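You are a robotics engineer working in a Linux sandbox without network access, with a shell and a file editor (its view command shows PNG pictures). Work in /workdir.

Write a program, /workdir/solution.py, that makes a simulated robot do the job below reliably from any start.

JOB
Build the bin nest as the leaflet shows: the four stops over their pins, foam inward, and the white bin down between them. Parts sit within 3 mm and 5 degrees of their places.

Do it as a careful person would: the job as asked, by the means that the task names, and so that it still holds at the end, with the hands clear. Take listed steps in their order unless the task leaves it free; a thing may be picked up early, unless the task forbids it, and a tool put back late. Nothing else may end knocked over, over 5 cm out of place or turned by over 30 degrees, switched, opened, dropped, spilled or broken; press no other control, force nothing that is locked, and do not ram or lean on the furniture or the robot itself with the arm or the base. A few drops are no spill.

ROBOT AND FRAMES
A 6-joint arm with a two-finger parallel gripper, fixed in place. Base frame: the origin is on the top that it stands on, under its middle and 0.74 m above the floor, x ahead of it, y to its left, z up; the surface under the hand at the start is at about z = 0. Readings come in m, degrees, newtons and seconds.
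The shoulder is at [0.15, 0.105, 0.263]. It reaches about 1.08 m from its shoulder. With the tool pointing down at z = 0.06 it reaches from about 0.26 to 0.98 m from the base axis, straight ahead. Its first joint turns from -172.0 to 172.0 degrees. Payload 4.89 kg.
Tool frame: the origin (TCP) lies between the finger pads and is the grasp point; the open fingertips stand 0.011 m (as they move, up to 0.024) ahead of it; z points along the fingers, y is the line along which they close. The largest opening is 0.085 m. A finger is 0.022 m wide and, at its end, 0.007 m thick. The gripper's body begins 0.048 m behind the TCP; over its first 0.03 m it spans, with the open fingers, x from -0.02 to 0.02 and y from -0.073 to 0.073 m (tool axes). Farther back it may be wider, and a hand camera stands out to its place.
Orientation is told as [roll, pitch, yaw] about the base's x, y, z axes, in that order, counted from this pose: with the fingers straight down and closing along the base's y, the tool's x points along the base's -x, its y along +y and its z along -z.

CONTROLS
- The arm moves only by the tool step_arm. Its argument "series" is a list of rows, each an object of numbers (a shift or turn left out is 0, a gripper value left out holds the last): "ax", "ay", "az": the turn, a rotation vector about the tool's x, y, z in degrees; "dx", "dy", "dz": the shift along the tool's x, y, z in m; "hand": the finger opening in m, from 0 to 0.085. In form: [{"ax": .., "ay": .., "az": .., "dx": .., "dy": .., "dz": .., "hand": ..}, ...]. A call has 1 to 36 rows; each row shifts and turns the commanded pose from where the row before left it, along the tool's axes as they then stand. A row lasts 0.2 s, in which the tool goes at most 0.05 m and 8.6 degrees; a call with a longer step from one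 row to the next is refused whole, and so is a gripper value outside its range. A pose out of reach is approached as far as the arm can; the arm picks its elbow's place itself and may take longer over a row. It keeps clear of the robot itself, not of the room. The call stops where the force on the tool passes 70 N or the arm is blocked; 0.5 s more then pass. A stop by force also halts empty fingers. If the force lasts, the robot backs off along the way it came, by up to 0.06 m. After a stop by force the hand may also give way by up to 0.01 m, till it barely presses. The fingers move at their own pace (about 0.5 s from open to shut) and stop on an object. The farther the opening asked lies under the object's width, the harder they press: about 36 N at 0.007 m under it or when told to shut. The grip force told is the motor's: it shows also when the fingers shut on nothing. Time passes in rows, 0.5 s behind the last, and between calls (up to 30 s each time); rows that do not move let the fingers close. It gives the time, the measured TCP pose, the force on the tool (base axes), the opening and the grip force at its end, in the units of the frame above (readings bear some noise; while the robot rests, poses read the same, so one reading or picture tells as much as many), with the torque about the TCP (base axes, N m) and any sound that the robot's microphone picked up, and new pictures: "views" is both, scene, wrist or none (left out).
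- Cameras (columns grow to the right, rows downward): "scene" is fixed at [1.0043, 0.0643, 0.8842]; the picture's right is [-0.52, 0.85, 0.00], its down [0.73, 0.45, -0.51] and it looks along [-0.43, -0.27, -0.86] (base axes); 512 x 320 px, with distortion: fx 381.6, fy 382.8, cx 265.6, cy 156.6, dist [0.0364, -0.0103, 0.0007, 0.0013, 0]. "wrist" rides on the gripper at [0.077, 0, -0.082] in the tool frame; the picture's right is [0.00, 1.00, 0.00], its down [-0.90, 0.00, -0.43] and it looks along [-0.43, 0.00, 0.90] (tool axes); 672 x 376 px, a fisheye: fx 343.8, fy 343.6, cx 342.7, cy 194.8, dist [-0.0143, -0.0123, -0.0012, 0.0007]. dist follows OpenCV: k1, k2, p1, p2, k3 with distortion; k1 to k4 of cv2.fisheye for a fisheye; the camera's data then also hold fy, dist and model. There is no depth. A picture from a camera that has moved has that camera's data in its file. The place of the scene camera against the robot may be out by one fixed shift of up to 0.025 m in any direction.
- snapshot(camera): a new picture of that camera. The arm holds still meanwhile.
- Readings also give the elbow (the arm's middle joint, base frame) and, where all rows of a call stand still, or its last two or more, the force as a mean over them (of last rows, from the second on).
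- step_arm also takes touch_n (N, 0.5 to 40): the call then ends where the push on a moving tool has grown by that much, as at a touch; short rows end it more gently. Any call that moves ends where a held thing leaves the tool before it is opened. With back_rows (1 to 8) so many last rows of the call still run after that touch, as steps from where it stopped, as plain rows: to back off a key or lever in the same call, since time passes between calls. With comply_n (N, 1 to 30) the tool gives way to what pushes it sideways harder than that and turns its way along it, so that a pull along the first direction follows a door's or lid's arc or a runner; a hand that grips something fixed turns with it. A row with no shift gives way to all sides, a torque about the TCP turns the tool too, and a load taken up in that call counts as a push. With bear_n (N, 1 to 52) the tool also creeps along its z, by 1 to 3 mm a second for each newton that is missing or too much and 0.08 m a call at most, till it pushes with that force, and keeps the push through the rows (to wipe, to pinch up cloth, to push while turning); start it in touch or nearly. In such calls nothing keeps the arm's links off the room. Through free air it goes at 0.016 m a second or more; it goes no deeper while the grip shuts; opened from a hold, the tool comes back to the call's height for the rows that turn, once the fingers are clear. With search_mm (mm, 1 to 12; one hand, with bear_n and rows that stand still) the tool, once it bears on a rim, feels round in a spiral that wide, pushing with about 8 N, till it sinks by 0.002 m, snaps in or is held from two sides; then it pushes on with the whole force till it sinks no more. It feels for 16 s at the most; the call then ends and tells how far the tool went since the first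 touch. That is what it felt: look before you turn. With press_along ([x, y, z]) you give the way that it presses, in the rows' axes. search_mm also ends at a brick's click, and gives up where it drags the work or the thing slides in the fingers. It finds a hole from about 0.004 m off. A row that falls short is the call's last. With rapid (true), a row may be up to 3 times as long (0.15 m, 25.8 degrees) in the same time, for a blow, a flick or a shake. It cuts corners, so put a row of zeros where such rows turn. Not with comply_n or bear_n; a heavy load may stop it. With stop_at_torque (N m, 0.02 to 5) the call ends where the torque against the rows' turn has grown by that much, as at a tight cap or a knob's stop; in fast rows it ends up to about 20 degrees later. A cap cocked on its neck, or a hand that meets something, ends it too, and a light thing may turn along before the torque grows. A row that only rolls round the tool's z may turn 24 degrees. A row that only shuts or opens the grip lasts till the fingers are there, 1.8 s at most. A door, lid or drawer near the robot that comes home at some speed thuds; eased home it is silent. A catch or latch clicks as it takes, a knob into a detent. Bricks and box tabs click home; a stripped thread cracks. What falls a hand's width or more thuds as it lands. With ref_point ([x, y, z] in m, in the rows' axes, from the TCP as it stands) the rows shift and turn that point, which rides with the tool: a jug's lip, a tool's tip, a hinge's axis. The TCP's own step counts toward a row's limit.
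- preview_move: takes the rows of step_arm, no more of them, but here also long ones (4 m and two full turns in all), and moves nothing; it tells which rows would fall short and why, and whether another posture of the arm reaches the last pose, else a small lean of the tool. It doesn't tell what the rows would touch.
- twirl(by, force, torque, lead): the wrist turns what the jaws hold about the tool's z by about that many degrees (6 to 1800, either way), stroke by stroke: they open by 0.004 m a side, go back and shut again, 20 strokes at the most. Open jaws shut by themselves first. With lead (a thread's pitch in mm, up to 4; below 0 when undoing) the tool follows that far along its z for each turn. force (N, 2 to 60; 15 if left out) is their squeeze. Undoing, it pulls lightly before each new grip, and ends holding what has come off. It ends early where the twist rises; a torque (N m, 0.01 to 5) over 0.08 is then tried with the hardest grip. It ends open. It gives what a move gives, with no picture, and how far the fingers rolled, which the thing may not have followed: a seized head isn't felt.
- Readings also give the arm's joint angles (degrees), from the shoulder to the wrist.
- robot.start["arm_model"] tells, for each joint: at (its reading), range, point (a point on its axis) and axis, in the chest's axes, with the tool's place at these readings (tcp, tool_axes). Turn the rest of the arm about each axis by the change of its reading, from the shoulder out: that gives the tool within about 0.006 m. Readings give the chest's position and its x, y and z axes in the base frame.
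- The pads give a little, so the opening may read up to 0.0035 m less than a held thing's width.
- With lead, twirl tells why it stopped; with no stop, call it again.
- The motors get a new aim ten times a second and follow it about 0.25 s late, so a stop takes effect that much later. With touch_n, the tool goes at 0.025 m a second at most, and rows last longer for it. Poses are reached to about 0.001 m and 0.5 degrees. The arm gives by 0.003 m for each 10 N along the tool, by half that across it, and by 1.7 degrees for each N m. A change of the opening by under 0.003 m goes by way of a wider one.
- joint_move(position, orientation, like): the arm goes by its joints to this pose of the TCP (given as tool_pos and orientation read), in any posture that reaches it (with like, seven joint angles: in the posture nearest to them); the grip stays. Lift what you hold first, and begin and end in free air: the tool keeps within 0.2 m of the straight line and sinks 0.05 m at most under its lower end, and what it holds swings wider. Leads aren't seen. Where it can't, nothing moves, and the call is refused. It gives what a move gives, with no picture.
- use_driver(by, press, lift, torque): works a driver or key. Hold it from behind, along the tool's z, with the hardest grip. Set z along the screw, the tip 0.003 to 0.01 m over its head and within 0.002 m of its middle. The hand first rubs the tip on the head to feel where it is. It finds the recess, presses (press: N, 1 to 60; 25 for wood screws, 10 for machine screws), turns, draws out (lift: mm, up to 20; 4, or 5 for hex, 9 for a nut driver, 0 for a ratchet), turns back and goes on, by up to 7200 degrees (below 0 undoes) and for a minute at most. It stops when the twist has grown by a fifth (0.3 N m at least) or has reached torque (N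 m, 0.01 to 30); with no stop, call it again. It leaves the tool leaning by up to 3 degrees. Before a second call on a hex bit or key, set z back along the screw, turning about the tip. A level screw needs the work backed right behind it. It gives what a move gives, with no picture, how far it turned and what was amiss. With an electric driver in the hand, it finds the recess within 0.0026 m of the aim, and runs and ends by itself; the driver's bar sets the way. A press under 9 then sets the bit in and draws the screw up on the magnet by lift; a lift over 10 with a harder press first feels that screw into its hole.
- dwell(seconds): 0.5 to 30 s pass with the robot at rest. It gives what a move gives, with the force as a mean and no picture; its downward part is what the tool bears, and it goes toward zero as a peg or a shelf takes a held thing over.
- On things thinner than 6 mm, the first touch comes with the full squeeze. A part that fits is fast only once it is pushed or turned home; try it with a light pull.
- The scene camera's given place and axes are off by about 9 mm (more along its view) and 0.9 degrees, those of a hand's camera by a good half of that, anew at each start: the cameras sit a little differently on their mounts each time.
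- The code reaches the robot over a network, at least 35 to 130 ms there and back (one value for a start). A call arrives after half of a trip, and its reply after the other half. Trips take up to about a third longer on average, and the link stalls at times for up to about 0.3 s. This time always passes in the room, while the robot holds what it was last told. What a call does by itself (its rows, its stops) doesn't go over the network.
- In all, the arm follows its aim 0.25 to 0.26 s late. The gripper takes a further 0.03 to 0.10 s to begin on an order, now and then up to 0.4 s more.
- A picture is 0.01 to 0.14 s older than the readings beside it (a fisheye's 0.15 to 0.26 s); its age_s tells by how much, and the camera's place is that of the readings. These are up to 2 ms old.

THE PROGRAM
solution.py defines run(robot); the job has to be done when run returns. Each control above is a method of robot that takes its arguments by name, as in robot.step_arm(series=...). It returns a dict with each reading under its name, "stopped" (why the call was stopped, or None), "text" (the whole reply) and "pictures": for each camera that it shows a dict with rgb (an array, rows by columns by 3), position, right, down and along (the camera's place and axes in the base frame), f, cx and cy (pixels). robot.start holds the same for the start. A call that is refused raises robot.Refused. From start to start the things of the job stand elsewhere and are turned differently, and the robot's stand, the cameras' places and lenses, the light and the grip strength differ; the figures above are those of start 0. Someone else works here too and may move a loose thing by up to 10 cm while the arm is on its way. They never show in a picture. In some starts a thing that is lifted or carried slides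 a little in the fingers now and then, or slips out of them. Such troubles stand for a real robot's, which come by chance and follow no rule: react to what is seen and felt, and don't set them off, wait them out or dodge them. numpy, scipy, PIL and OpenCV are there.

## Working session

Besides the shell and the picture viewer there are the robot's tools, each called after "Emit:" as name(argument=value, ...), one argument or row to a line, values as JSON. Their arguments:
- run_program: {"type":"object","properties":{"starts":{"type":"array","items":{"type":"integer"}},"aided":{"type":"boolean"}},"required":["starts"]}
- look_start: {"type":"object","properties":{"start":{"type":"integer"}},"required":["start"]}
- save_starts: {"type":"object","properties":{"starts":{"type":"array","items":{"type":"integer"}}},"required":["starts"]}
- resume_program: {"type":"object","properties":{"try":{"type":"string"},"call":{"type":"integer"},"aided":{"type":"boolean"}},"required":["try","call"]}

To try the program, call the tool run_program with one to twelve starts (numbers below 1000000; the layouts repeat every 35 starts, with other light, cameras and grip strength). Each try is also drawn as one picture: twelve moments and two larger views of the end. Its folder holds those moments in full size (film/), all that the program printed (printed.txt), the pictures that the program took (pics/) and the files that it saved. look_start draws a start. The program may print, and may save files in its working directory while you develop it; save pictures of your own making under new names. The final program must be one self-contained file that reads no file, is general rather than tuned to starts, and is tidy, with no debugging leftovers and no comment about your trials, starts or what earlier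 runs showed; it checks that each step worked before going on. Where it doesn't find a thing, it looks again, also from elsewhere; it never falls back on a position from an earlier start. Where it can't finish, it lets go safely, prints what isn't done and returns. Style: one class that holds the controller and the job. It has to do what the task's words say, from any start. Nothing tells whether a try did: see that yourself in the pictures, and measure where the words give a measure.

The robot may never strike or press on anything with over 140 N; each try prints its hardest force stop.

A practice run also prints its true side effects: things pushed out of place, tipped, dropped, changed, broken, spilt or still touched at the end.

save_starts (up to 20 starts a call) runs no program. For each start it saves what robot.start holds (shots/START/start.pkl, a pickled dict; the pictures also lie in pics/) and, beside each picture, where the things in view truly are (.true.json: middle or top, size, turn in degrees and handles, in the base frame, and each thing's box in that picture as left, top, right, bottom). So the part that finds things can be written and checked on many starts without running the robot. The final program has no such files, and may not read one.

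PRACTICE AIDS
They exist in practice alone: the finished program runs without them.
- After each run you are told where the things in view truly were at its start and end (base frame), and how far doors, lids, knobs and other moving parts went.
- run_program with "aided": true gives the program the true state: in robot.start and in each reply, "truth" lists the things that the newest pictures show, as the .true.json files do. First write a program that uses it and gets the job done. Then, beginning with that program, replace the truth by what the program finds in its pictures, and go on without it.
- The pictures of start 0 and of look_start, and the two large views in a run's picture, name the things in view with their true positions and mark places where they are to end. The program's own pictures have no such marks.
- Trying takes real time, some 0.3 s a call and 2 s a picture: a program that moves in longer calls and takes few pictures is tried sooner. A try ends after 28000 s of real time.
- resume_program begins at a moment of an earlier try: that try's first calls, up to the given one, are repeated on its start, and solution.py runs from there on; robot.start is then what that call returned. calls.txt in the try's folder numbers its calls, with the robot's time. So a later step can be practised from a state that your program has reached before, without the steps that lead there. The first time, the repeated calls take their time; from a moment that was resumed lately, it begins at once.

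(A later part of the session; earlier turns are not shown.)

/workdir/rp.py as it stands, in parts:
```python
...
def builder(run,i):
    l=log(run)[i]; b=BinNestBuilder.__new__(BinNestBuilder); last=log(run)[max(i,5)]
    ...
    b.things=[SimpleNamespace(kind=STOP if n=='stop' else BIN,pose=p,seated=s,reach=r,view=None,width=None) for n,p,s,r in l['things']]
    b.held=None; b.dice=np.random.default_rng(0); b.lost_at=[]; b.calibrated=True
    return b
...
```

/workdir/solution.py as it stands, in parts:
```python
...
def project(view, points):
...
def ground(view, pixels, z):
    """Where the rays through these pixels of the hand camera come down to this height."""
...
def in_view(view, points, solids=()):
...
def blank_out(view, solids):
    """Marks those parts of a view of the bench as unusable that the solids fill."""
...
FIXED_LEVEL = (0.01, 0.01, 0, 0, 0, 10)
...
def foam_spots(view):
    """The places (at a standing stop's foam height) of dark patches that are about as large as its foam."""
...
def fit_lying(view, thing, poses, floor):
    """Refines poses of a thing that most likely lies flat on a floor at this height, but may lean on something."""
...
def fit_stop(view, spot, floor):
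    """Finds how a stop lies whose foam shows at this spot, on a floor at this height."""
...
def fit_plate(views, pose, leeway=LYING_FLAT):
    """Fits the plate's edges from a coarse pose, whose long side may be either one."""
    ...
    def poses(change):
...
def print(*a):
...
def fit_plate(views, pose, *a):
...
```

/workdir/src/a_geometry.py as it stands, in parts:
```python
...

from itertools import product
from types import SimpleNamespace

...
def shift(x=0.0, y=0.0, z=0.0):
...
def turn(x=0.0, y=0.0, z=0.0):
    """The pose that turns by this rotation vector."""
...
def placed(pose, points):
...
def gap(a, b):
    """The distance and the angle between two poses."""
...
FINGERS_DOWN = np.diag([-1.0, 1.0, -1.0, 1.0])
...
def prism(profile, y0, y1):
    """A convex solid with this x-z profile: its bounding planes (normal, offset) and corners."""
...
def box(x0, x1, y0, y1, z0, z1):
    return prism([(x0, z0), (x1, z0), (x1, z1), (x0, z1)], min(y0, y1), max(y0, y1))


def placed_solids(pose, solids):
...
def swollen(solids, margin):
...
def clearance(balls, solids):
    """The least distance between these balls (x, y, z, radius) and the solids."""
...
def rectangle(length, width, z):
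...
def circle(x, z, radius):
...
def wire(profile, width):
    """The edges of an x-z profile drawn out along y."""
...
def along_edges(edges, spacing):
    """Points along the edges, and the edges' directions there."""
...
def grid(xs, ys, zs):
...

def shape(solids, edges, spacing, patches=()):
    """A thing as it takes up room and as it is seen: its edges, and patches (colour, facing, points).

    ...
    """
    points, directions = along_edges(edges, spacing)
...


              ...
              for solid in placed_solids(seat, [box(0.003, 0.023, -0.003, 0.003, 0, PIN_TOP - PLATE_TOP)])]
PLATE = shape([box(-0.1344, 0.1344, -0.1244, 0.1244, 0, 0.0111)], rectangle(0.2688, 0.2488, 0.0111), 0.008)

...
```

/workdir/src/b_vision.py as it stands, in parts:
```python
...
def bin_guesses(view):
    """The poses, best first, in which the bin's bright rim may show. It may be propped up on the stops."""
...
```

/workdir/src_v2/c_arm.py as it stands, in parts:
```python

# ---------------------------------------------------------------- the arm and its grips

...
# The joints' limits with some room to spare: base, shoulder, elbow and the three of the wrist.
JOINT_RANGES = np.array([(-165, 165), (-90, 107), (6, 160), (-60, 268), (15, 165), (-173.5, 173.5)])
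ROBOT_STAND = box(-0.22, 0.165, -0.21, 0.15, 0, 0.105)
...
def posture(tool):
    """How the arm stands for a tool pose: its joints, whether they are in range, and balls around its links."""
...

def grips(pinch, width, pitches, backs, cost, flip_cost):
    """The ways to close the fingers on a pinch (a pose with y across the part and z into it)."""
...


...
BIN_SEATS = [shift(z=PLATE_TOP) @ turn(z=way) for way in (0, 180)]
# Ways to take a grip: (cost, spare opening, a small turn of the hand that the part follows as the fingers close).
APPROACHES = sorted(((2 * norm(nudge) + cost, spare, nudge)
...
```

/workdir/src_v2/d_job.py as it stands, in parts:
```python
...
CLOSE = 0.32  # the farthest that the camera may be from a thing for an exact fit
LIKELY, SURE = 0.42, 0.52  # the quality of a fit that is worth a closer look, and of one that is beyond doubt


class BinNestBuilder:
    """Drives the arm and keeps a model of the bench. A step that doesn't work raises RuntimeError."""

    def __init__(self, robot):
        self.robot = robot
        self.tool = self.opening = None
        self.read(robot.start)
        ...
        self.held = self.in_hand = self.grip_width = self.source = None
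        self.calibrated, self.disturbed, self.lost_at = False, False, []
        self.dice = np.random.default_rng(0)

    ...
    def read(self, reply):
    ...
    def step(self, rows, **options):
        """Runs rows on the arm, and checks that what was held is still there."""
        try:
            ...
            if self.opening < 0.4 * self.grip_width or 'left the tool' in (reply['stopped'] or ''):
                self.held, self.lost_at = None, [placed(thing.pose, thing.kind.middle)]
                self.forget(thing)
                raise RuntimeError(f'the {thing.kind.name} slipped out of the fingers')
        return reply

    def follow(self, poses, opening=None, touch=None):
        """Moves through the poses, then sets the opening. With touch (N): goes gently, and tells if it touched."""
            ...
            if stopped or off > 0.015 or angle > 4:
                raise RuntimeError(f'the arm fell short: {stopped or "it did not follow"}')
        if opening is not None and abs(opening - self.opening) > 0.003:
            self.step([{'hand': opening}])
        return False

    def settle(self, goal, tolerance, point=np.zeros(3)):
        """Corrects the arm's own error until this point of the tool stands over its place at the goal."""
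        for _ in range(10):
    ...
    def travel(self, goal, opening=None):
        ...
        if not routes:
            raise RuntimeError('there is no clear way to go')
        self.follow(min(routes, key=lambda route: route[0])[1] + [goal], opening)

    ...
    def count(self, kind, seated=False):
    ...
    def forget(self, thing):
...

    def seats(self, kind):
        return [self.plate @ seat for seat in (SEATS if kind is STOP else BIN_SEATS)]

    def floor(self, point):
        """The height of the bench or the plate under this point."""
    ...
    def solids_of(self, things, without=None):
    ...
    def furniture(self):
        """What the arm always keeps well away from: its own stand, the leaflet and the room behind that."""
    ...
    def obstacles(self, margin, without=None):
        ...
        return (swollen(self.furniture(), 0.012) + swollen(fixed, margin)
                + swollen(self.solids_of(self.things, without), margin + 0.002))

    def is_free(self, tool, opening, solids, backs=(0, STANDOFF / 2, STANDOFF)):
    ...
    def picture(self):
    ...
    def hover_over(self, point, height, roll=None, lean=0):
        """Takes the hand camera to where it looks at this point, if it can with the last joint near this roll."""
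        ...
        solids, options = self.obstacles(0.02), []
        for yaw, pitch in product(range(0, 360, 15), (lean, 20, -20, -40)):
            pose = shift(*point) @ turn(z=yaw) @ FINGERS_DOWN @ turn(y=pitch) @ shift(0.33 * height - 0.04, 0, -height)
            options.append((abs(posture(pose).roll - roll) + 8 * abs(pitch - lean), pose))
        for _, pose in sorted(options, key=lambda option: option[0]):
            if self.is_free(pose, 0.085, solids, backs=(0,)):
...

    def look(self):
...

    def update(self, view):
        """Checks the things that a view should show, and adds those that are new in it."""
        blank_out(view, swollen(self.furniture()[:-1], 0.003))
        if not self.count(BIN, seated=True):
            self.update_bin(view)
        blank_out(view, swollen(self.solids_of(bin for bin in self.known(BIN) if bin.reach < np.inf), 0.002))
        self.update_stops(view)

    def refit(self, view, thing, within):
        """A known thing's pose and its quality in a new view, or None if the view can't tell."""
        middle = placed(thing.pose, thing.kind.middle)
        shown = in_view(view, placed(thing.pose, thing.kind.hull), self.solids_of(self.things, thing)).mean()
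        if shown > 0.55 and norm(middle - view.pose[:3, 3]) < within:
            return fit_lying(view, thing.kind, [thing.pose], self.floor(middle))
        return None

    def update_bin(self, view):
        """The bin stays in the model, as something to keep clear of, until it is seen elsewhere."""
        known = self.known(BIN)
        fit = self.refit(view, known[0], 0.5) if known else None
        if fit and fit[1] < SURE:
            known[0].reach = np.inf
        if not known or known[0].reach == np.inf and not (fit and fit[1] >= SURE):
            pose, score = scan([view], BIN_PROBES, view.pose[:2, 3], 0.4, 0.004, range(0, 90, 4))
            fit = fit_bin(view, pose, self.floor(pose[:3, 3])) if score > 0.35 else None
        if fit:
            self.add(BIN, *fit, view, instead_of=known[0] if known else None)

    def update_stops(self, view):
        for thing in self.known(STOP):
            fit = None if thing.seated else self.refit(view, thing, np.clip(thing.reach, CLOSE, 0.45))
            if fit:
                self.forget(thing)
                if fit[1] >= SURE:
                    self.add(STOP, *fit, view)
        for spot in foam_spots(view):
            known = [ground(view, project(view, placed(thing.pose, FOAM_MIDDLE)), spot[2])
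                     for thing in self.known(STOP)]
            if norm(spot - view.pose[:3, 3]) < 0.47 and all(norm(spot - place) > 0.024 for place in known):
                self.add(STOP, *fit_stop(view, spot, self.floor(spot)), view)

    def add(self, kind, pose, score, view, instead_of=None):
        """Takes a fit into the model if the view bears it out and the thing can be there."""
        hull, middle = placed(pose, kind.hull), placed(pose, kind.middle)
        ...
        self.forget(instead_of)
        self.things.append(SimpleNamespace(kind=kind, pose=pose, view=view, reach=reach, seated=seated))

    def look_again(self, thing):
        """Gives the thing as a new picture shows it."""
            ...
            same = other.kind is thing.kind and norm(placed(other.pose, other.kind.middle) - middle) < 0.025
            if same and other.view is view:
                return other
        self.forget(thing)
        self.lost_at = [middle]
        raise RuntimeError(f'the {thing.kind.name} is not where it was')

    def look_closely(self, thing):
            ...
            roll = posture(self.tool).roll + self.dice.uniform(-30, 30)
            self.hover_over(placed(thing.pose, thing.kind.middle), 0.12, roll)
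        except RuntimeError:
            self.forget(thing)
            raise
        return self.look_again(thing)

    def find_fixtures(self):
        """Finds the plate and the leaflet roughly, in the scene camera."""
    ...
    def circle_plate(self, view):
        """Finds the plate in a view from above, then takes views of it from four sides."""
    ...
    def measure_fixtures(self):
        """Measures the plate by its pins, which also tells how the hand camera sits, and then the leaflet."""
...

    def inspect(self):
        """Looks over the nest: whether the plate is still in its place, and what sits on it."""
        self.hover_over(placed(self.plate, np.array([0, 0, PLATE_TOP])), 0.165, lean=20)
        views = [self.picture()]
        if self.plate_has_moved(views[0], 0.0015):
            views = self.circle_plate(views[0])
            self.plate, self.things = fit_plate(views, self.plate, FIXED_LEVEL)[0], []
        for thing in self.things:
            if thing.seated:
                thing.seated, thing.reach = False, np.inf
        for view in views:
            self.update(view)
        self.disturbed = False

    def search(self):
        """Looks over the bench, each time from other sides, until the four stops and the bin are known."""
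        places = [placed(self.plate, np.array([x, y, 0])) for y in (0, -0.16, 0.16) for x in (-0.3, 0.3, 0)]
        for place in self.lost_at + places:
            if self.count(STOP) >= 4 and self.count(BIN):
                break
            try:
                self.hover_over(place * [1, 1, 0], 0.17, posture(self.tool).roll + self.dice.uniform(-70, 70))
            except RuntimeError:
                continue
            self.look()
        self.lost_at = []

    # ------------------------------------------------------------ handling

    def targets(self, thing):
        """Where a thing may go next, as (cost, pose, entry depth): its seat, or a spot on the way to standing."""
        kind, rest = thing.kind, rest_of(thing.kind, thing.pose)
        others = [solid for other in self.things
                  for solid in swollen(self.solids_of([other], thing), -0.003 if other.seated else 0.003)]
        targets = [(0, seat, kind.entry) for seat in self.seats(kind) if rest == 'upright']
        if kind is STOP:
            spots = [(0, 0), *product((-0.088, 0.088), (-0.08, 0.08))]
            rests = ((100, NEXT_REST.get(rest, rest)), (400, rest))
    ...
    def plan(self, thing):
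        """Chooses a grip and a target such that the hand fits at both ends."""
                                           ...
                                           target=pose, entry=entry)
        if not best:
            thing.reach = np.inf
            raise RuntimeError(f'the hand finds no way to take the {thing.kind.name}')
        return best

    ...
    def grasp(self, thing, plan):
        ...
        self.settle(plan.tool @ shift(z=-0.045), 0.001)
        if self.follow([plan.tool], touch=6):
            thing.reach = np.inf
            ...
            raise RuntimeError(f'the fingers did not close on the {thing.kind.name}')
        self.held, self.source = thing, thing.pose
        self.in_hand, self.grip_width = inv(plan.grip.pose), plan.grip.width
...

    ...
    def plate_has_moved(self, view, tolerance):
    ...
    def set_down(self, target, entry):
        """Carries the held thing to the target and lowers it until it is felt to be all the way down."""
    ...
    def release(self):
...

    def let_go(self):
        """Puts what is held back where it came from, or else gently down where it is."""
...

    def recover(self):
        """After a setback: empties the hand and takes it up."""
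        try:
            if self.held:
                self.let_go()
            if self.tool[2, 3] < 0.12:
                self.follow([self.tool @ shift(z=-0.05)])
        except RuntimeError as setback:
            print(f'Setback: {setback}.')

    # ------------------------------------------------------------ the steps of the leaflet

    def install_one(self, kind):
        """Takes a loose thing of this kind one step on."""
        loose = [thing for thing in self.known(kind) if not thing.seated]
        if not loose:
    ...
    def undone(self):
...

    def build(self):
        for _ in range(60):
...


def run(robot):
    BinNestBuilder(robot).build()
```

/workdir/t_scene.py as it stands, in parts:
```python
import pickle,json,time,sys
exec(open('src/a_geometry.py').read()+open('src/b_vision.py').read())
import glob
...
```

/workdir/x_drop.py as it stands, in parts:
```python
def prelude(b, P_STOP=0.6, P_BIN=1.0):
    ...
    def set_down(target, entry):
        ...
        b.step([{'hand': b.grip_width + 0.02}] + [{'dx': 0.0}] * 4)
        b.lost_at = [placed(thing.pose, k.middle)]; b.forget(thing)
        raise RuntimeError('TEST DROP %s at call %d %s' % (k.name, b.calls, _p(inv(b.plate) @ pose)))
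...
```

```bash
cd /workdir && python3 - <<'E'
p='src/a_geometry.py'; s=open(p).read()
s=s.replace("from itertools import product\n","from contextlib import suppress\nfrom itertools import product\n")
a=s.index("def shape("); b=s.index("PLATE = shape(")
s=s[:a]+'''def shape(solids, edges, spacing, patches=(), **traits):
    """A thing as it takes up room and as it is seen: its edges, and patches (colour, facing, points).

    A patch with a facing shows its colour only while it faces up; else it mirrors the bench.
    """
    points, directions = along_edges(edges, spacing)
    hull = np.vstack([solid.corners for solid in solids] + [points[::2]])
    return SimpleNamespace(**{**dict(solids=solids, points=points, directions=directions, patches=patches, hull=hull),
                              **traits})


def grips(pinch, width, pitches, backs, cost, flip_cost):
    """The ways to close the fingers on a pinch (a pose with y across the part and z into it)."""
    return [SimpleNamespace(pose=pinch @ turn(y=pitch) @ turn(z=180 * flip) @ shift(z=-back), width=width, back=back,
                            cost=cost + flip * flip_cost + 2000 * (back - backs[0]))
            for pitch, flip, back in product(pitches, (0, 1), backs)]


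# ---------------------------------------------------------------- the things of the job
# Of a part, key is the point that has to meet its seat, entry how far above the seat it first
# meets the pins or the foam, and lookalikes the turns after which it looks much the same.

PLATE_TOP, PIN_TOP = 0.012, 0.024

# The stop stands on z = 0 with its foot toward +x and its foam toward -x.
STOP_WIDTH = 0.0284
STOP_HOLES = np.array([[0.0061, 0, 0], [0.0201, 0, 0]])
FOAM_MIDDLE = np.array([-0.0179, 0, 0.016])
FOAM_PROFILE = [(-0.0286, 0.0007), (-0.0072, 0.0007), (-0.0072, 0.0312), (-0.0257, 0.0312), (-0.0286, 0.0277)]
BRACKET_PROFILE = [(-0.0072, 0), (0.0285, 0), (0.0285, 0.005), (-0.0021, 0.005), (-0.0021, 0.0333),
                   (-0.0072, 0.0333)]
ACROSS, SIDES, ALONG_FOOT = (-0.009, 0, 0.009), (-STOP_WIDTH / 2, STOP_WIDTH / 2), (0.002, 0.009, 0.016, 0.024)
ALL_ROUND = np.arange(-180, 180, 7.5)
# The ways in which a stop can lie, as the direction in it that then points down.
RESTS = {'upright': (0, 0, -1), 'left side': (0, 1, 0), 'right side': (0, -1, 0), 'foam': (-1, 0, 0),
         'top': (-0.113, 0, 0.994), 'ends': (0.679, 0, 0.734)}
# The rests that a quarter turn in the fingers leads to on the way to standing upright.
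NEXT_REST = {'left side': 'upright', 'right side': 'upright', 'foam': 'upright', 'top': 'foam', 'ends': 'top'}
STOP = shape(
    [prism(FOAM_PROFILE, *SIDES), box(-0.0072, -0.0021, *SIDES, 0, 0.0333), box(-0.0072, 0.0285, *SIDES, 0, 0.005)],
    wire(FOAM_PROFILE, STOP_WIDTH) + wire(BRACKET_PROFILE, STOP_WIDTH)
    + [edge for x, z in product(STOP_HOLES[:, 0], (0, 0.005)) for edge in circle(x, z, 0.0036)],
    0.003,
    [('dark', None, np.vstack([grid((-0.023, -0.017, -0.011), ACROSS, (0.0007, 0.0312)),
                               grid((-0.023, -0.017, -0.011), SIDES, (0.006, 0.016, 0.026)),
                               grid((-0.0286,), ACROSS, (0.006, 0.015, 0.024))])),
     ('bare', (0, 0, 1), np.vstack([grid(ALONG_FOOT, ACROSS[::2], (0.005,)), grid((-0.0046,), ACROSS, (0.0333,))])),
     ('bare', (0, 0, -1), grid((-0.004, *ALONG_FOOT), ACROSS[::2], (0,))),
     ('bare', (1, 0, 0), np.vstack([grid((-0.0021,), ACROSS, (0.012, 0.026)), grid((0.0285,), ACROSS, (0.0025,))]))]
    + [('bare', (0, np.sign(y), 0), np.vstack([grid(ALONG_FOOT, (y,), (0.0025,)),
                                               grid((-0.0046,), (y,), (0.003, 0.012, 0.021, 0.03))])) for y in SIDES],
    name='stop', middle=FOAM_MIDDLE, key=STOP_HOLES.mean(0), entry=PIN_TOP - PLATE_TOP, lookalikes=(0,), rests=RESTS,
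    grips=grips(shift(-0.010, 0, 0.0155) @ turn(x=180), STOP_WIDTH, ALL_ROUND, (0.0115, 0.0165, 0.0215), 0, 30)
    + grips(shift(-0.0154, 0, 0.020) @ turn(z=90) @ turn(x=180), 0.0265, ALL_ROUND, (0.0115, 0.018), 40, 0))

BIN_LENGTH, BIN_WIDTH, BIN_HEIGHT, BIN_WALL, BIN_FLOOR = 0.127, 0.120, 0.066, 0.006, 0.0097
BIN_RIM = along_edges(rectangle(BIN_LENGTH - BIN_WALL, BIN_WIDTH - BIN_WALL, BIN_HEIGHT), 0.02)[0]
BIN_EDGES = (rectangle(0.1264, 0.1194, 0.0653) + rectangle(0.1151, 0.1081, 0.0653) + rectangle(0.1262, 0.1194, 0.0003)
             + rectangle(0.1151, 0.1081, BIN_FLOOR)
             + [((x, y, 0), (x, y, 0.0653)) for x, y in product((-0.0632, 0.0632), (-0.0597, 0.0597))])
BIN = shape(
    [box(s * 0.0575, s * 0.0632, -0.0597, 0.0597, 0, 0.0653) for s in (-1, 1)]
    + [box(-0.0632, 0.0632, s * 0.054, s * 0.0597, 0, 0.0653) for s in (-1, 1)]
    + [box(-0.0632, 0.0632, -0.0597, 0.0597, 0, BIN_FLOOR)],
    BIN_EDGES, 0.006, [('bare', None, BIN_RIM)],
    hull=np.vstack([*np.array(BIN_EDGES), along_edges(BIN_EDGES, 0.012)[0],
                    grid(np.linspace(-0.05, 0.05, 6), np.linspace(-0.05, 0.05, 6), (0,))]),
    name='bin', middle=np.array([0, 0, BIN_HEIGHT / 2]), key=np.zeros(3), entry=0.034, lookalikes=(0, 90),
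    rests={'upright': RESTS['upright']},
    grips=[grip for way, across in ((0, BIN_WIDTH), (90, BIN_LENGTH), (180, BIN_WIDTH), (270, BIN_LENGTH))
           for grip in grips(turn(z=way) @ shift(0, (across - BIN_WALL) / 2, BIN_HEIGHT - 0.012) @ turn(x=180),
                             BIN_WALL, (0, -10, 10, -25, 25), (0.012,), 0, 0)])

# For each stop: the way in which its foot points on the plate, and how far out its inner pin stands.
PIN_PAIRS = ((0, 0.0995), (90, 0.096), (180, 0.0995), (270, 0.096))
SEATS = [turn(z=way) @ shift(x=out - STOP_HOLES[0, 0], z=PLATE_TOP) for way, out in PIN_PAIRS]
BIN_SEATS = [shift(z=PLATE_TOP) @ turn(z=way) for way in (0, 180)]
PIN_TIPS = np.vstack([placed(seat, STOP_HOLES + [0, 0, 0.0112]) for seat in SEATS])
PIN_SOLIDS = [solid for seat in SEATS
              for solid in placed_solids(seat, [box(0.003, 0.023, -0.003, 0.003, 0, PIN_TOP - PLATE_TOP)])]
'''+s[b:]
s=s.replace('''    return prism([(x0, z0), (x1, z0), (x1, z1), (x0, z1)], min(y0, y1), max(y0, y1))''','''    return prism([(x0, z0), (x1, z0), (x1, z1), (x0, z1)], min(y0, y1), max(y0, y1))''')
open(p,'w').write(s)

p='src/c_arm.py'; s=open(p).read()
a=s.index("def grips("); b=s.index("# Ways to take a grip")
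s=s[:a]+s[b:]
s=s.replace("(6, 160), (-60, 268), (15, 165)","(6, 158), (-60, 268), (15, 146)").replace("the arm and its grips","the arm")
open(p,'w').write(s)

p='src/d_job.py'; s=open(p).read()
def rep(old,new):
    global s
    assert s.count(old)==1,(s.count(old),old)
    s=s.replace(old,new)
def between(a,b,new):
    global s
    i=s.index(a); j=s.index(b,i); s=s[:i]+new+s[j:]
rep("one that is beyond doubt\n","one that is beyond doubt\nPATIENCE = 30  # how many steps may pass without a further part in its place\n")
rep('''    """Drives the arm and keeps a model of the bench. A step that doesn't work raises RuntimeError."""''',
'''    """Drives the arm and keeps a model of the bench. A step that doesn't work raises RuntimeError.

    Each thing in the model has a kind, a pose, whether it is seated, and the view and the distance
    (reach) from which it was last seen. The reach is infinite while its pose is in doubt.
    """''')
rep("self.calibrated, self.disturbed, self.lost_at = False, False, []","self.calibrated = self.disturbed = False\n        self.lost_at, self.shunned = [], []")
rep('''                self.held, self.lost_at = None, [placed(thing.pose, thing.kind.middle)]
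                self.forget(thing)
''','''                self.held = None
                self.lose(thing)
''')
rep('''                raise RuntimeError(f'the arm fell short''','''                self.shunned.append(poses[-1])
                raise RuntimeError(f'the arm fell short''')
rep('''            raise RuntimeError('there is no clear way to go')''','''            self.shunned.append(goal)
            raise RuntimeError('there is no clear way to go')''')
rep('''    def seats(self, kind):''','''    def lose(self, thing):
        """Notes where a thing went missing. The bin stays in the model, to be kept clear of, till it is seen again."""
        thing.reach, thing.seated = np.inf, False
        if thing.kind is STOP:
            self.forget(thing)
            self.lost_at = [placed(thing.pose, STOP.middle)]

    def bins(self, sure):
        """The bin in a list, if it is in the model and its pose is sure (or in doubt)."""
        return [thing for thing in self.known(BIN) if (thing.reach < np.inf) == sure]

    def seats(self, kind):''')
rep('''                + swollen(self.solids_of(self.things, without), margin + 0.002))''','''                + swollen(self.solids_of(self.things, without), margin + 0.002)
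                + swollen(self.solids_of(self.bins(sure=False), without), margin + 0.04))''')
rep('''                return False
            if clearance(''','''                return False
            if any(off < 0.04 and angle < 10 for off, angle in (gap(pose, failed) for failed in self.shunned)):
                return False
            if clearance(''')
between("        for yaw, pitch in product(range(0, 360, 15), (lean","        for _, pose in sorted(options",'''        for yaw, pitch, extra in product(range(0, 360, 15), (lean, 20, -20, -40), (0, 0.04, 0.08, 0.12)):
            back = height + extra
            pose = shift(*point) @ turn(z=yaw) @ FINGERS_DOWN @ turn(y=pitch) @ shift(0.33 * back - 0.04, 0, -back)
            options.append((abs(posture(pose).roll - roll) + 8 * abs(pitch - lean) + 10000 * extra, pose))
''')
between("    def update(self, view):","    def add(self",'''    def update(self, view):
        """Checks the things that a view should show, and adds those that are new in it."""
        self.update_bin(view)
        self.update_stops(view)

    def refit(self, view, thing, within):
        """A known thing's pose and its quality in a new view, or None if the view can't tell."""
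        kind, middle = thing.kind, placed(thing.pose, thing.kind.middle)
        shown = in_view(view, placed(thing.pose, kind.hull), self.solids_of(self.things, thing)).mean()
        if thing.seated or shown < 0.55 or norm(middle - view.pose[:3, 3]) > within:
            return None
        return fit_lying(view, kind, [thing.pose @ turn(z=way) for way in kind.lookalikes], self.floor(middle))

    def update_bin(self, view):
        """Also blanks the furniture and the bin out of the view."""
        blank_out(view, swollen(self.furniture()[:-1], 0.003))
        for thing in self.known(BIN):
            fit = self.refit(view, thing, 0.5)
            if fit and not (fit[1] >= SURE and self.add(BIN, *fit, view, instead_of=thing)):
                self.lose(thing)
        guesses = [] if self.bins(sure=True) else bin_guesses(view)
        if guesses:
            fit = fit_lying(view, BIN, guesses, self.floor(guesses[0][:3, 3]))
            self.add(BIN, *fit, view, instead_of=next(iter(self.known(BIN)), None))
        blank_out(view, swollen(self.solids_of(self.bins(sure=True)), 0.002))

    def update_stops(self, view):
        for thing in self.known(STOP):
            fit = self.refit(view, thing, np.clip(thing.reach, CLOSE, 0.45))
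            if fit:
                self.forget(thing)
                if fit[1] >= SURE:
                    self.add(STOP, *fit, view)
        for spot in foam_spots(view):
            known = [ground(view, project(view, placed(thing.pose, FOAM_MIDDLE)), spot[2])
                     for thing in self.known(STOP)]
            near = norm(spot - view.pose[:3, 3]) < 0.47 and norm(spot - self.plate[:3, 3]) < 0.55
            if near and all(norm(spot - place) > 0.024 for place in known):
                self.add(STOP, *fit_stop(view, spot, self.floor(spot)), view)

''')
rep('''if the view bears it out and the thing can be there."""''','''if the view bears it out and the thing can be there. Tells if it did."""''')
rep('''< 0.45:
            return
''','''< 0.45:
            return False
''')
rep('''reach=reach, seated=seated))
''','''reach=reach, seated=seated))
        return True
''')
rep('''            if same and other.view is view:
                return other
        self.forget(thing)
        self.lost_at = [middle]
''','''            if same and other.view is view and other.reach < np.inf:
                return other
        self.lose(thing)
''')
rep('''        except RuntimeError:
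            self.forget(thing)
            raise
''','''        except RuntimeError:
            self.lose(thing)
            raise
''')
rep("self.hover_over(placed(thing.pose, thing.kind.middle), 0.12, roll)","self.hover_over(placed(thing.pose, thing.kind.middle), 0.12 if thing.kind is STOP else 0.16, roll)")
between("    def inspect(self):","    # ------------------------------------------------------------ handling",'''    def inspect(self):
        """Looks over the nest: whether the plate is still in its place, and what sits on it."""
        self.hover_over(placed(self.plate, np.array([0, 0, PLATE_TOP])), 0.165, lean=20)
        views = [self.picture()]
        for thing in self.known(BIN):
            thing.seated = False
        self.update_bin(views[0])
        if not self.bins(sure=True):
            return self.search()
        if self.plate_has_moved(views[0], 0.0015):
            before, views = self.plate, self.circle_plate(views[0])
            self.plate = fit_plate(views, self.plate, FIXED_LEVEL)[0]
            for thing in self.things:
                if thing.seated:
                    thing.pose = self.plate @ inv(before) @ thing.pose
        covered = any(not thing.seated and thing.pose[2, 3] > PLATE_TOP / 2 for thing in self.known(BIN))
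        for thing in self.known(STOP):
            if thing.seated and not covered:
                thing.seated, thing.reach = False, np.inf
        for view in views:
            self.update(view)
        self.disturbed = False

    def search(self):
        """Looks over the bench, each time from other sides, until the four stops and the bin are known."""
        for y, x in product((0, -0.16, 0.16), (-0.3, 0.3, 0)):
            hints, self.lost_at = [thing.pose[:3, 3] for thing in self.bins(sure=False)] + self.lost_at, []
            for place in hints + [placed(self.plate, np.array([x, y, 0]))]:
                if self.count(STOP) >= 4 and self.bins(sure=True):
                    return
                with suppress(RuntimeError):
                    self.hover_over(place * [1, 1, 0], 0.17, posture(self.tool).roll + self.dice.uniform(-70, 70))
                    self.look()
        if not self.bins(sure=True):
            raise RuntimeError('the bin is not to be seen')

''')
rep('''        if not best:
            thing.reach = np.inf
''','''        if not best:
            thing.reach, self.shunned = np.inf, []
''')
between("        if self.follow([plan.tool], touch=6):","        self.held, self.source = thing",'''        blocked = self.follow([plan.tool], touch=6)
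        if not blocked:
            self.settle(plan.tool, 0.001)
            self.step([{'hand': 0.0}])
        if blocked or abs(self.opening - plan.grip.width) > 0.004:
            thing.reach = np.inf
            self.shunned.append(plan.tool)
            self.step([{'hand': plan.opening}])
            raise RuntimeError(f'the fingers did not get hold of the {thing.kind.name}')
''')
between("    def let_go(self):","    # ------------------------------------------------------------ the steps",'''    def recover(self):
        """After a setback: puts what is held back where it came from, or else gently down, and takes the hand up."""
        with suppress(RuntimeError):
            if self.held:
                self.set_down(self.source, 0)
        with suppress(RuntimeError):
            if self.held:
                self.follow([shift(z=-self.held.pose[2, 3] - 0.03) @ self.tool], touch=4)
        with suppress(RuntimeError):
            if self.held:
                self.release()
            elif self.tool[2, 3] < 0.12:
                self.follow([self.tool @ shift(z=-0.05)])

''')
between("    def build(self):","def run(robot)",'''    def advance(self):
        """Takes the next step: the fixtures are measured, then come the stops, then the bin, each with its check."""
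        if not self.calibrated:
            self.find_fixtures()
            self.measure_fixtures()
        elif self.disturbed:
            self.inspect()
        else:
            self.search()
            if self.undone():
                self.install_one(STOP if self.count(STOP, seated=True) < 4 else BIN)

    def build(self):
        most, patience = 0, PATIENCE
        while patience and (self.disturbed or self.undone()):
            try:
                self.advance()
            except RuntimeError as setback:
                print(f'Setback: {setback}.')
                self.recover()
            seated = sum(thing.seated for thing in self.things)
            most, patience = max(most, seated), PATIENCE if seated > most else patience - 1
        missing = self.undone() or ['the last check'] * self.disturbed
        print(f'Not done: {" and ".join(missing)}.' if missing else 'The bin nest is built.')


''')
open(p,'w').write(s)
p='x_drop.py'; s=open(p).read()
rep("b.lost_at = [placed(thing.pose, k.middle)]; b.forget(thing)","b.lose(thing)")
open(p,'w').write(s)
E
sed -i 's/b.lost_at=\[\];/b.lost_at=[]; b.shunned=[];/' rp.py
echo "SALT, N_STOP, N_BIN = 0, 0, 2
PATIENCE = 14" > x_p.py; ./mk.sh dev "x_drop.py x_p.py"; cat runs/01[12]_*/detail.txt | grep 'plate n1' | awk '{print $3}' | sort | uniq -c | tr '\n' ' '; python3 -c "
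import solution as s; print(len(s.BIN.hull), len(s.STOP.hull))"
```

```text
      1 q0.52       1 q0.56       1 q0.57       1 q0.58       2 q0.59       2 q0.60       9 q0.61       5 q0.62       9 q0.63       9 q0.64       2 q0.65       9 q0.66       7 q0.67       8 q0.68       5 q0.69       5 q0.70       5 q0.72       7 q0.73       1 q0.74       5 q0.75       4 q0.76       3 q0.77       4 q0.78      11 q0.79       6 q0.80       6 q0.81      14 q0.82      10 q0.83      16 q0.84      10 q0.85       8 q0.86       5 q0.87       4 q0.88       1 q0.89 256 176
```

Emit:
run_program(
  starts=[17,18,19,20,21],
  aided=true,
)

```text
start 17: the program ran to its end; ended at 368 s after 165 calls; force stops 0; side effects: none; picture: runs/018_start17/film.png
truly, at the start (base frame, m): padded stop middle [0.789, -0.214, 0.017], turned -171.0 degrees; padded stop middle [0.914, -0.221, 0.017], turned -100.0 degrees; padded stop middle [0.811, -0.282, 0.017], turned 143.0 degrees; padded stop middle [0.334, -0.164, 0.017], turned 1.0 degrees; empty parts bin middle [0.269, -0.346, 0.033], turned -139.0 degrees; nest plate middle [0.55, -0.29, 0.012], turned 180.0 degrees
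truly, at the end (base frame, m): padded stop middle [0.457, -0.29, 0.029], turned -180.0 degrees; padded stop middle [0.55, -0.38, 0.029], turned -91.0 degrees; padded stop middle [0.55, -0.2, 0.029], turned 90.0 degrees; padded stop middle [0.643, -0.29, 0.029], turned 0.0 degrees; empty parts bin middle [0.55, -0.289, 0.045], turned 180.0 degrees; nest plate middle [0.55, -0.29, 0.012], turned -180.0 degrees; leaflet middle [0.647, -0.553, 0.133], turned 176.0 degrees
Setback: the fingers did not get hold of the stop.
Setback: the stop is not where it was.
Setback: TEST DROP bin at call 120 (0.0117 -0.0029 0.0520 yaw -178.2 tilt 0.0).
Setback: TEST DROP bin at call 133 (0.0895 0.0447 0.0520 yaw -166.6 tilt 0.0).
The bin nest is built.
END calls 165 pics 35 t=368 cpu 64

start 18: the program ran to its end; ended at 397 s after 176 calls; force stops 0; side effects: none; picture: runs/018_start18/film.png
truly, at the start (base frame, m): padded stop middle [0.263, -0.352, 0.017], turned -59.0 degrees; padded stop middle [0.315, -0.268, 0.017], turned 137.0 degrees; padded stop middle [0.35, -0.344, 0.017], turned 20.0 degrees; padded stop middle [0.159, -0.777, 0.017], turned 49.0 degrees; empty parts bin middle [0.363, -0.845, 0.033], turned -111.0 degrees; nest plate middle [0.29, -0.55, 0.012], turned -90.0 degrees; leaflet middle [0.591, -0.435, 0.133], turned -79.0 degrees
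truly, at the end (base frame, m): padded stop middle [0.29, -0.643, 0.029], turned -91.0 degrees; padded stop middle [0.201, -0.55, 0.029], turned 179.0 degrees; padded stop middle [0.38, -0.55, 0.029], turned 0.0 degrees; padded stop middle [0.29, -0.457, 0.029], turned 88.0 degrees; empty parts bin middle [0.29, -0.55, 0.045], turned -90.0 degrees; nest plate middle [0.29, -0.55, 0.012], turned -90.0 degrees; leaflet middle [0.591, -0.435, 0.133], turned -79.0 degrees
   STOPPED 69 stopped in row 21: the held thing left the tool; the commanded pose is now the measured one [0.8, -0.1, 0.4]
Setback: the stop slipped out of the fingers.
   STOPPED 136 stopped in row 5: the held thing left the tool; the commanded pose is now the measured one [-0.7, 0.0, -0.2]
Setback: the bin slipped out of the fingers.
Setback: TEST DROP bin at call 153 (-0.0011 0.0120 0.0520 yaw -4.9 tilt 0.0).
The bin nest is built.
END calls 176 pics 37 t=397 cpu 82

start 19: the program ran to its end; ended at 483 s after 230 calls; force stops 0; side effects: none; picture: runs/018_start19/film.png
truly, at the start (base frame, m): padded stop middle [0.716, -0.094, 0.017], turned -22.0 degrees; padded stop middle [0.88, -0.201, 0.017], turned -46.0 degrees; padded stop middle [0.768, -0.329, 0.017], turned 155.0 degrees; padded stop middle [0.333, -0.221, 0.017], turned -28.0 degrees; empty parts bin middle [0.283, -0.342, 0.033], turned -168.0 degrees
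truly, at the end (base frame, m): padded stop middle [0.457, -0.29, 0.029], turned -180.0 degrees; padded stop middle [0.55, -0.38, 0.029], turned -90.0 degrees; padded stop middle [0.55, -0.2, 0.029], turned 90.0 degrees; padded stop middle [0.643, -0.29, 0.029], turned 0.0 degrees; empty parts bin middle [0.551, -0.289, 0.045], turned 180.0 degrees; nest plate middle [0.55, -0.29, 0.012], turned 180.0 degrees; leaflet middle [0.491, -0.598, 0.133], turned 178.0 degrees
   STOPPED 92 stopped in row 15: the held thing left the tool; the commanded pose is now the measured one [-0.1, -0.1, -0.4]
Setback: the stop slipped out of the fingers.
   STOPPED 108 stopped in row 9: the held thing left the tool; the commanded pose is now the measured one [1.0, -0.4, 0.3]
Setback: the stop slipped out of the fingers.
   STOPPED 135 stopped in row 1: the held thing left the tool; the commanded pose is now the measured one [0.1, -1.4, -0.3]
Setback: the stop slipped out of the fingers.
   STOPPED 150 stopped in row 19: the held thing left the tool; the commanded pose is now the measured one [-0.3, 0.0, -1.1]
Setback: the stop slipped out of the fingers.
   STOPPED 184 stopped in row 8: the held thing left the tool; the commanded pose is now the measured one [0.4, 0.2, -0.2]
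Setback: the bin slipped out of the fingers.
   STOPPED 199 stopped in row 8: the held thing left the tool; the commanded pose is now the measured one [-0.1, 0.4, 0.2]
Setback: the bin slipped out of the fingers.
The bin nest is built.
END calls 230 pics 49 t=483 cpu 81

start 20: the program ran to its end; ended at 345 s after 171 calls; force stops 0; side effects: none; picture: runs/018_start20/film.png
truly, at the start (base frame, m): padded stop middle [0.318, -0.133, 0.017], turned 7.0 degrees; padded stop middle [0.361, -0.061, 0.017], turned 48.0 degrees; padded stop middle [0.459, 0.026, 0.017], turned -79.0 degrees; padded stop middle [0.565, -0.431, 0.017], turned 96.0 degrees; empty parts bin middle [0.84, -0.385, 0.033], turned -40.0 degrees; nest plate middle [0.594, -0.184, 0.012], turned -45.0 degrees; leaflet middle [0.797, -0.025, 0.133], turned -45.0 degrees
truly, at the end (base frame, m): padded stop middle [0.66, -0.25, 0.029], turned -45.0 degrees; padded stop middle [0.657, -0.121, 0.029], turned 46.0 degrees; padded stop middle [0.531, -0.247, 0.029], turned -135.0 degrees; padded stop middle [0.528, -0.118, 0.029], turned 135.0 degrees; empty parts bin middle [0.594, -0.184, 0.045], turned 135.0 degrees; nest plate middle [0.594, -0.184, 0.012], turned -45.0 degrees; leaflet middle [0.797, -0.025, 0.133], turned -45.0 degrees
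Setback: the stop slipped out of the fingers.
Setback: TEST DROP bin at call 134 (-0.0023 -0.0118 0.0520 yaw -177.9 tilt 0.0).
Setback: TEST DROP bin at call 147 (-0.0099 -0.0068 0.0520 yaw -2.1 tilt 0.0).
The bin nest is built.
END calls 171 pics 39 t=345 cpu 59

start 21: the program ran to its end; ended at 333 s after 168 calls; force stops 0; side effects: none; picture: runs/018_start21/film.png
truly, at the start (base frame, m): padded stop middle [0.653, -0.006, 0.017], turned -130.0 degrees; padded stop middle [0.863, -0.193, 0.017], turned 16.0 degrees; padded stop middle [0.757, -0.219, 0.017], turned 145.0 degrees; padded stop middle [0.406, -0.012, 0.017], turned -10.0 degrees; empty parts bin middle [0.298, -0.229, 0.033], turned -155.0 degrees
truly, at the end (base frame, m): padded stop middle [0.457, -0.19, 0.029], turned 180.0 degrees; padded stop middle [0.551, -0.28, 0.029], turned -92.0 degrees; padded stop middle [0.55, -0.1, 0.029], turned 90.0 degrees; padded stop middle [0.643, -0.19, 0.029], turned 0.0 degrees; empty parts bin middle [0.55, -0.19, 0.045], turned -180.0 degrees; nest plate middle [0.55, -0.19, 0.012], turned -180.0 degrees; leaflet middle [0.499, -0.463, 0.133], turned -175.0 degrees
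Setback: TEST DROP bin at call 121 (0.0598 -0.0046 0.0520 yaw 1.6 tilt 0.0).
Setback: TEST DROP bin at call 135 (-0.0522 -0.0853 0.0520 yaw 11.4 tilt 0.0).
The bin nest is built.
END calls 168 pics 32 t=333 cpu 63
```

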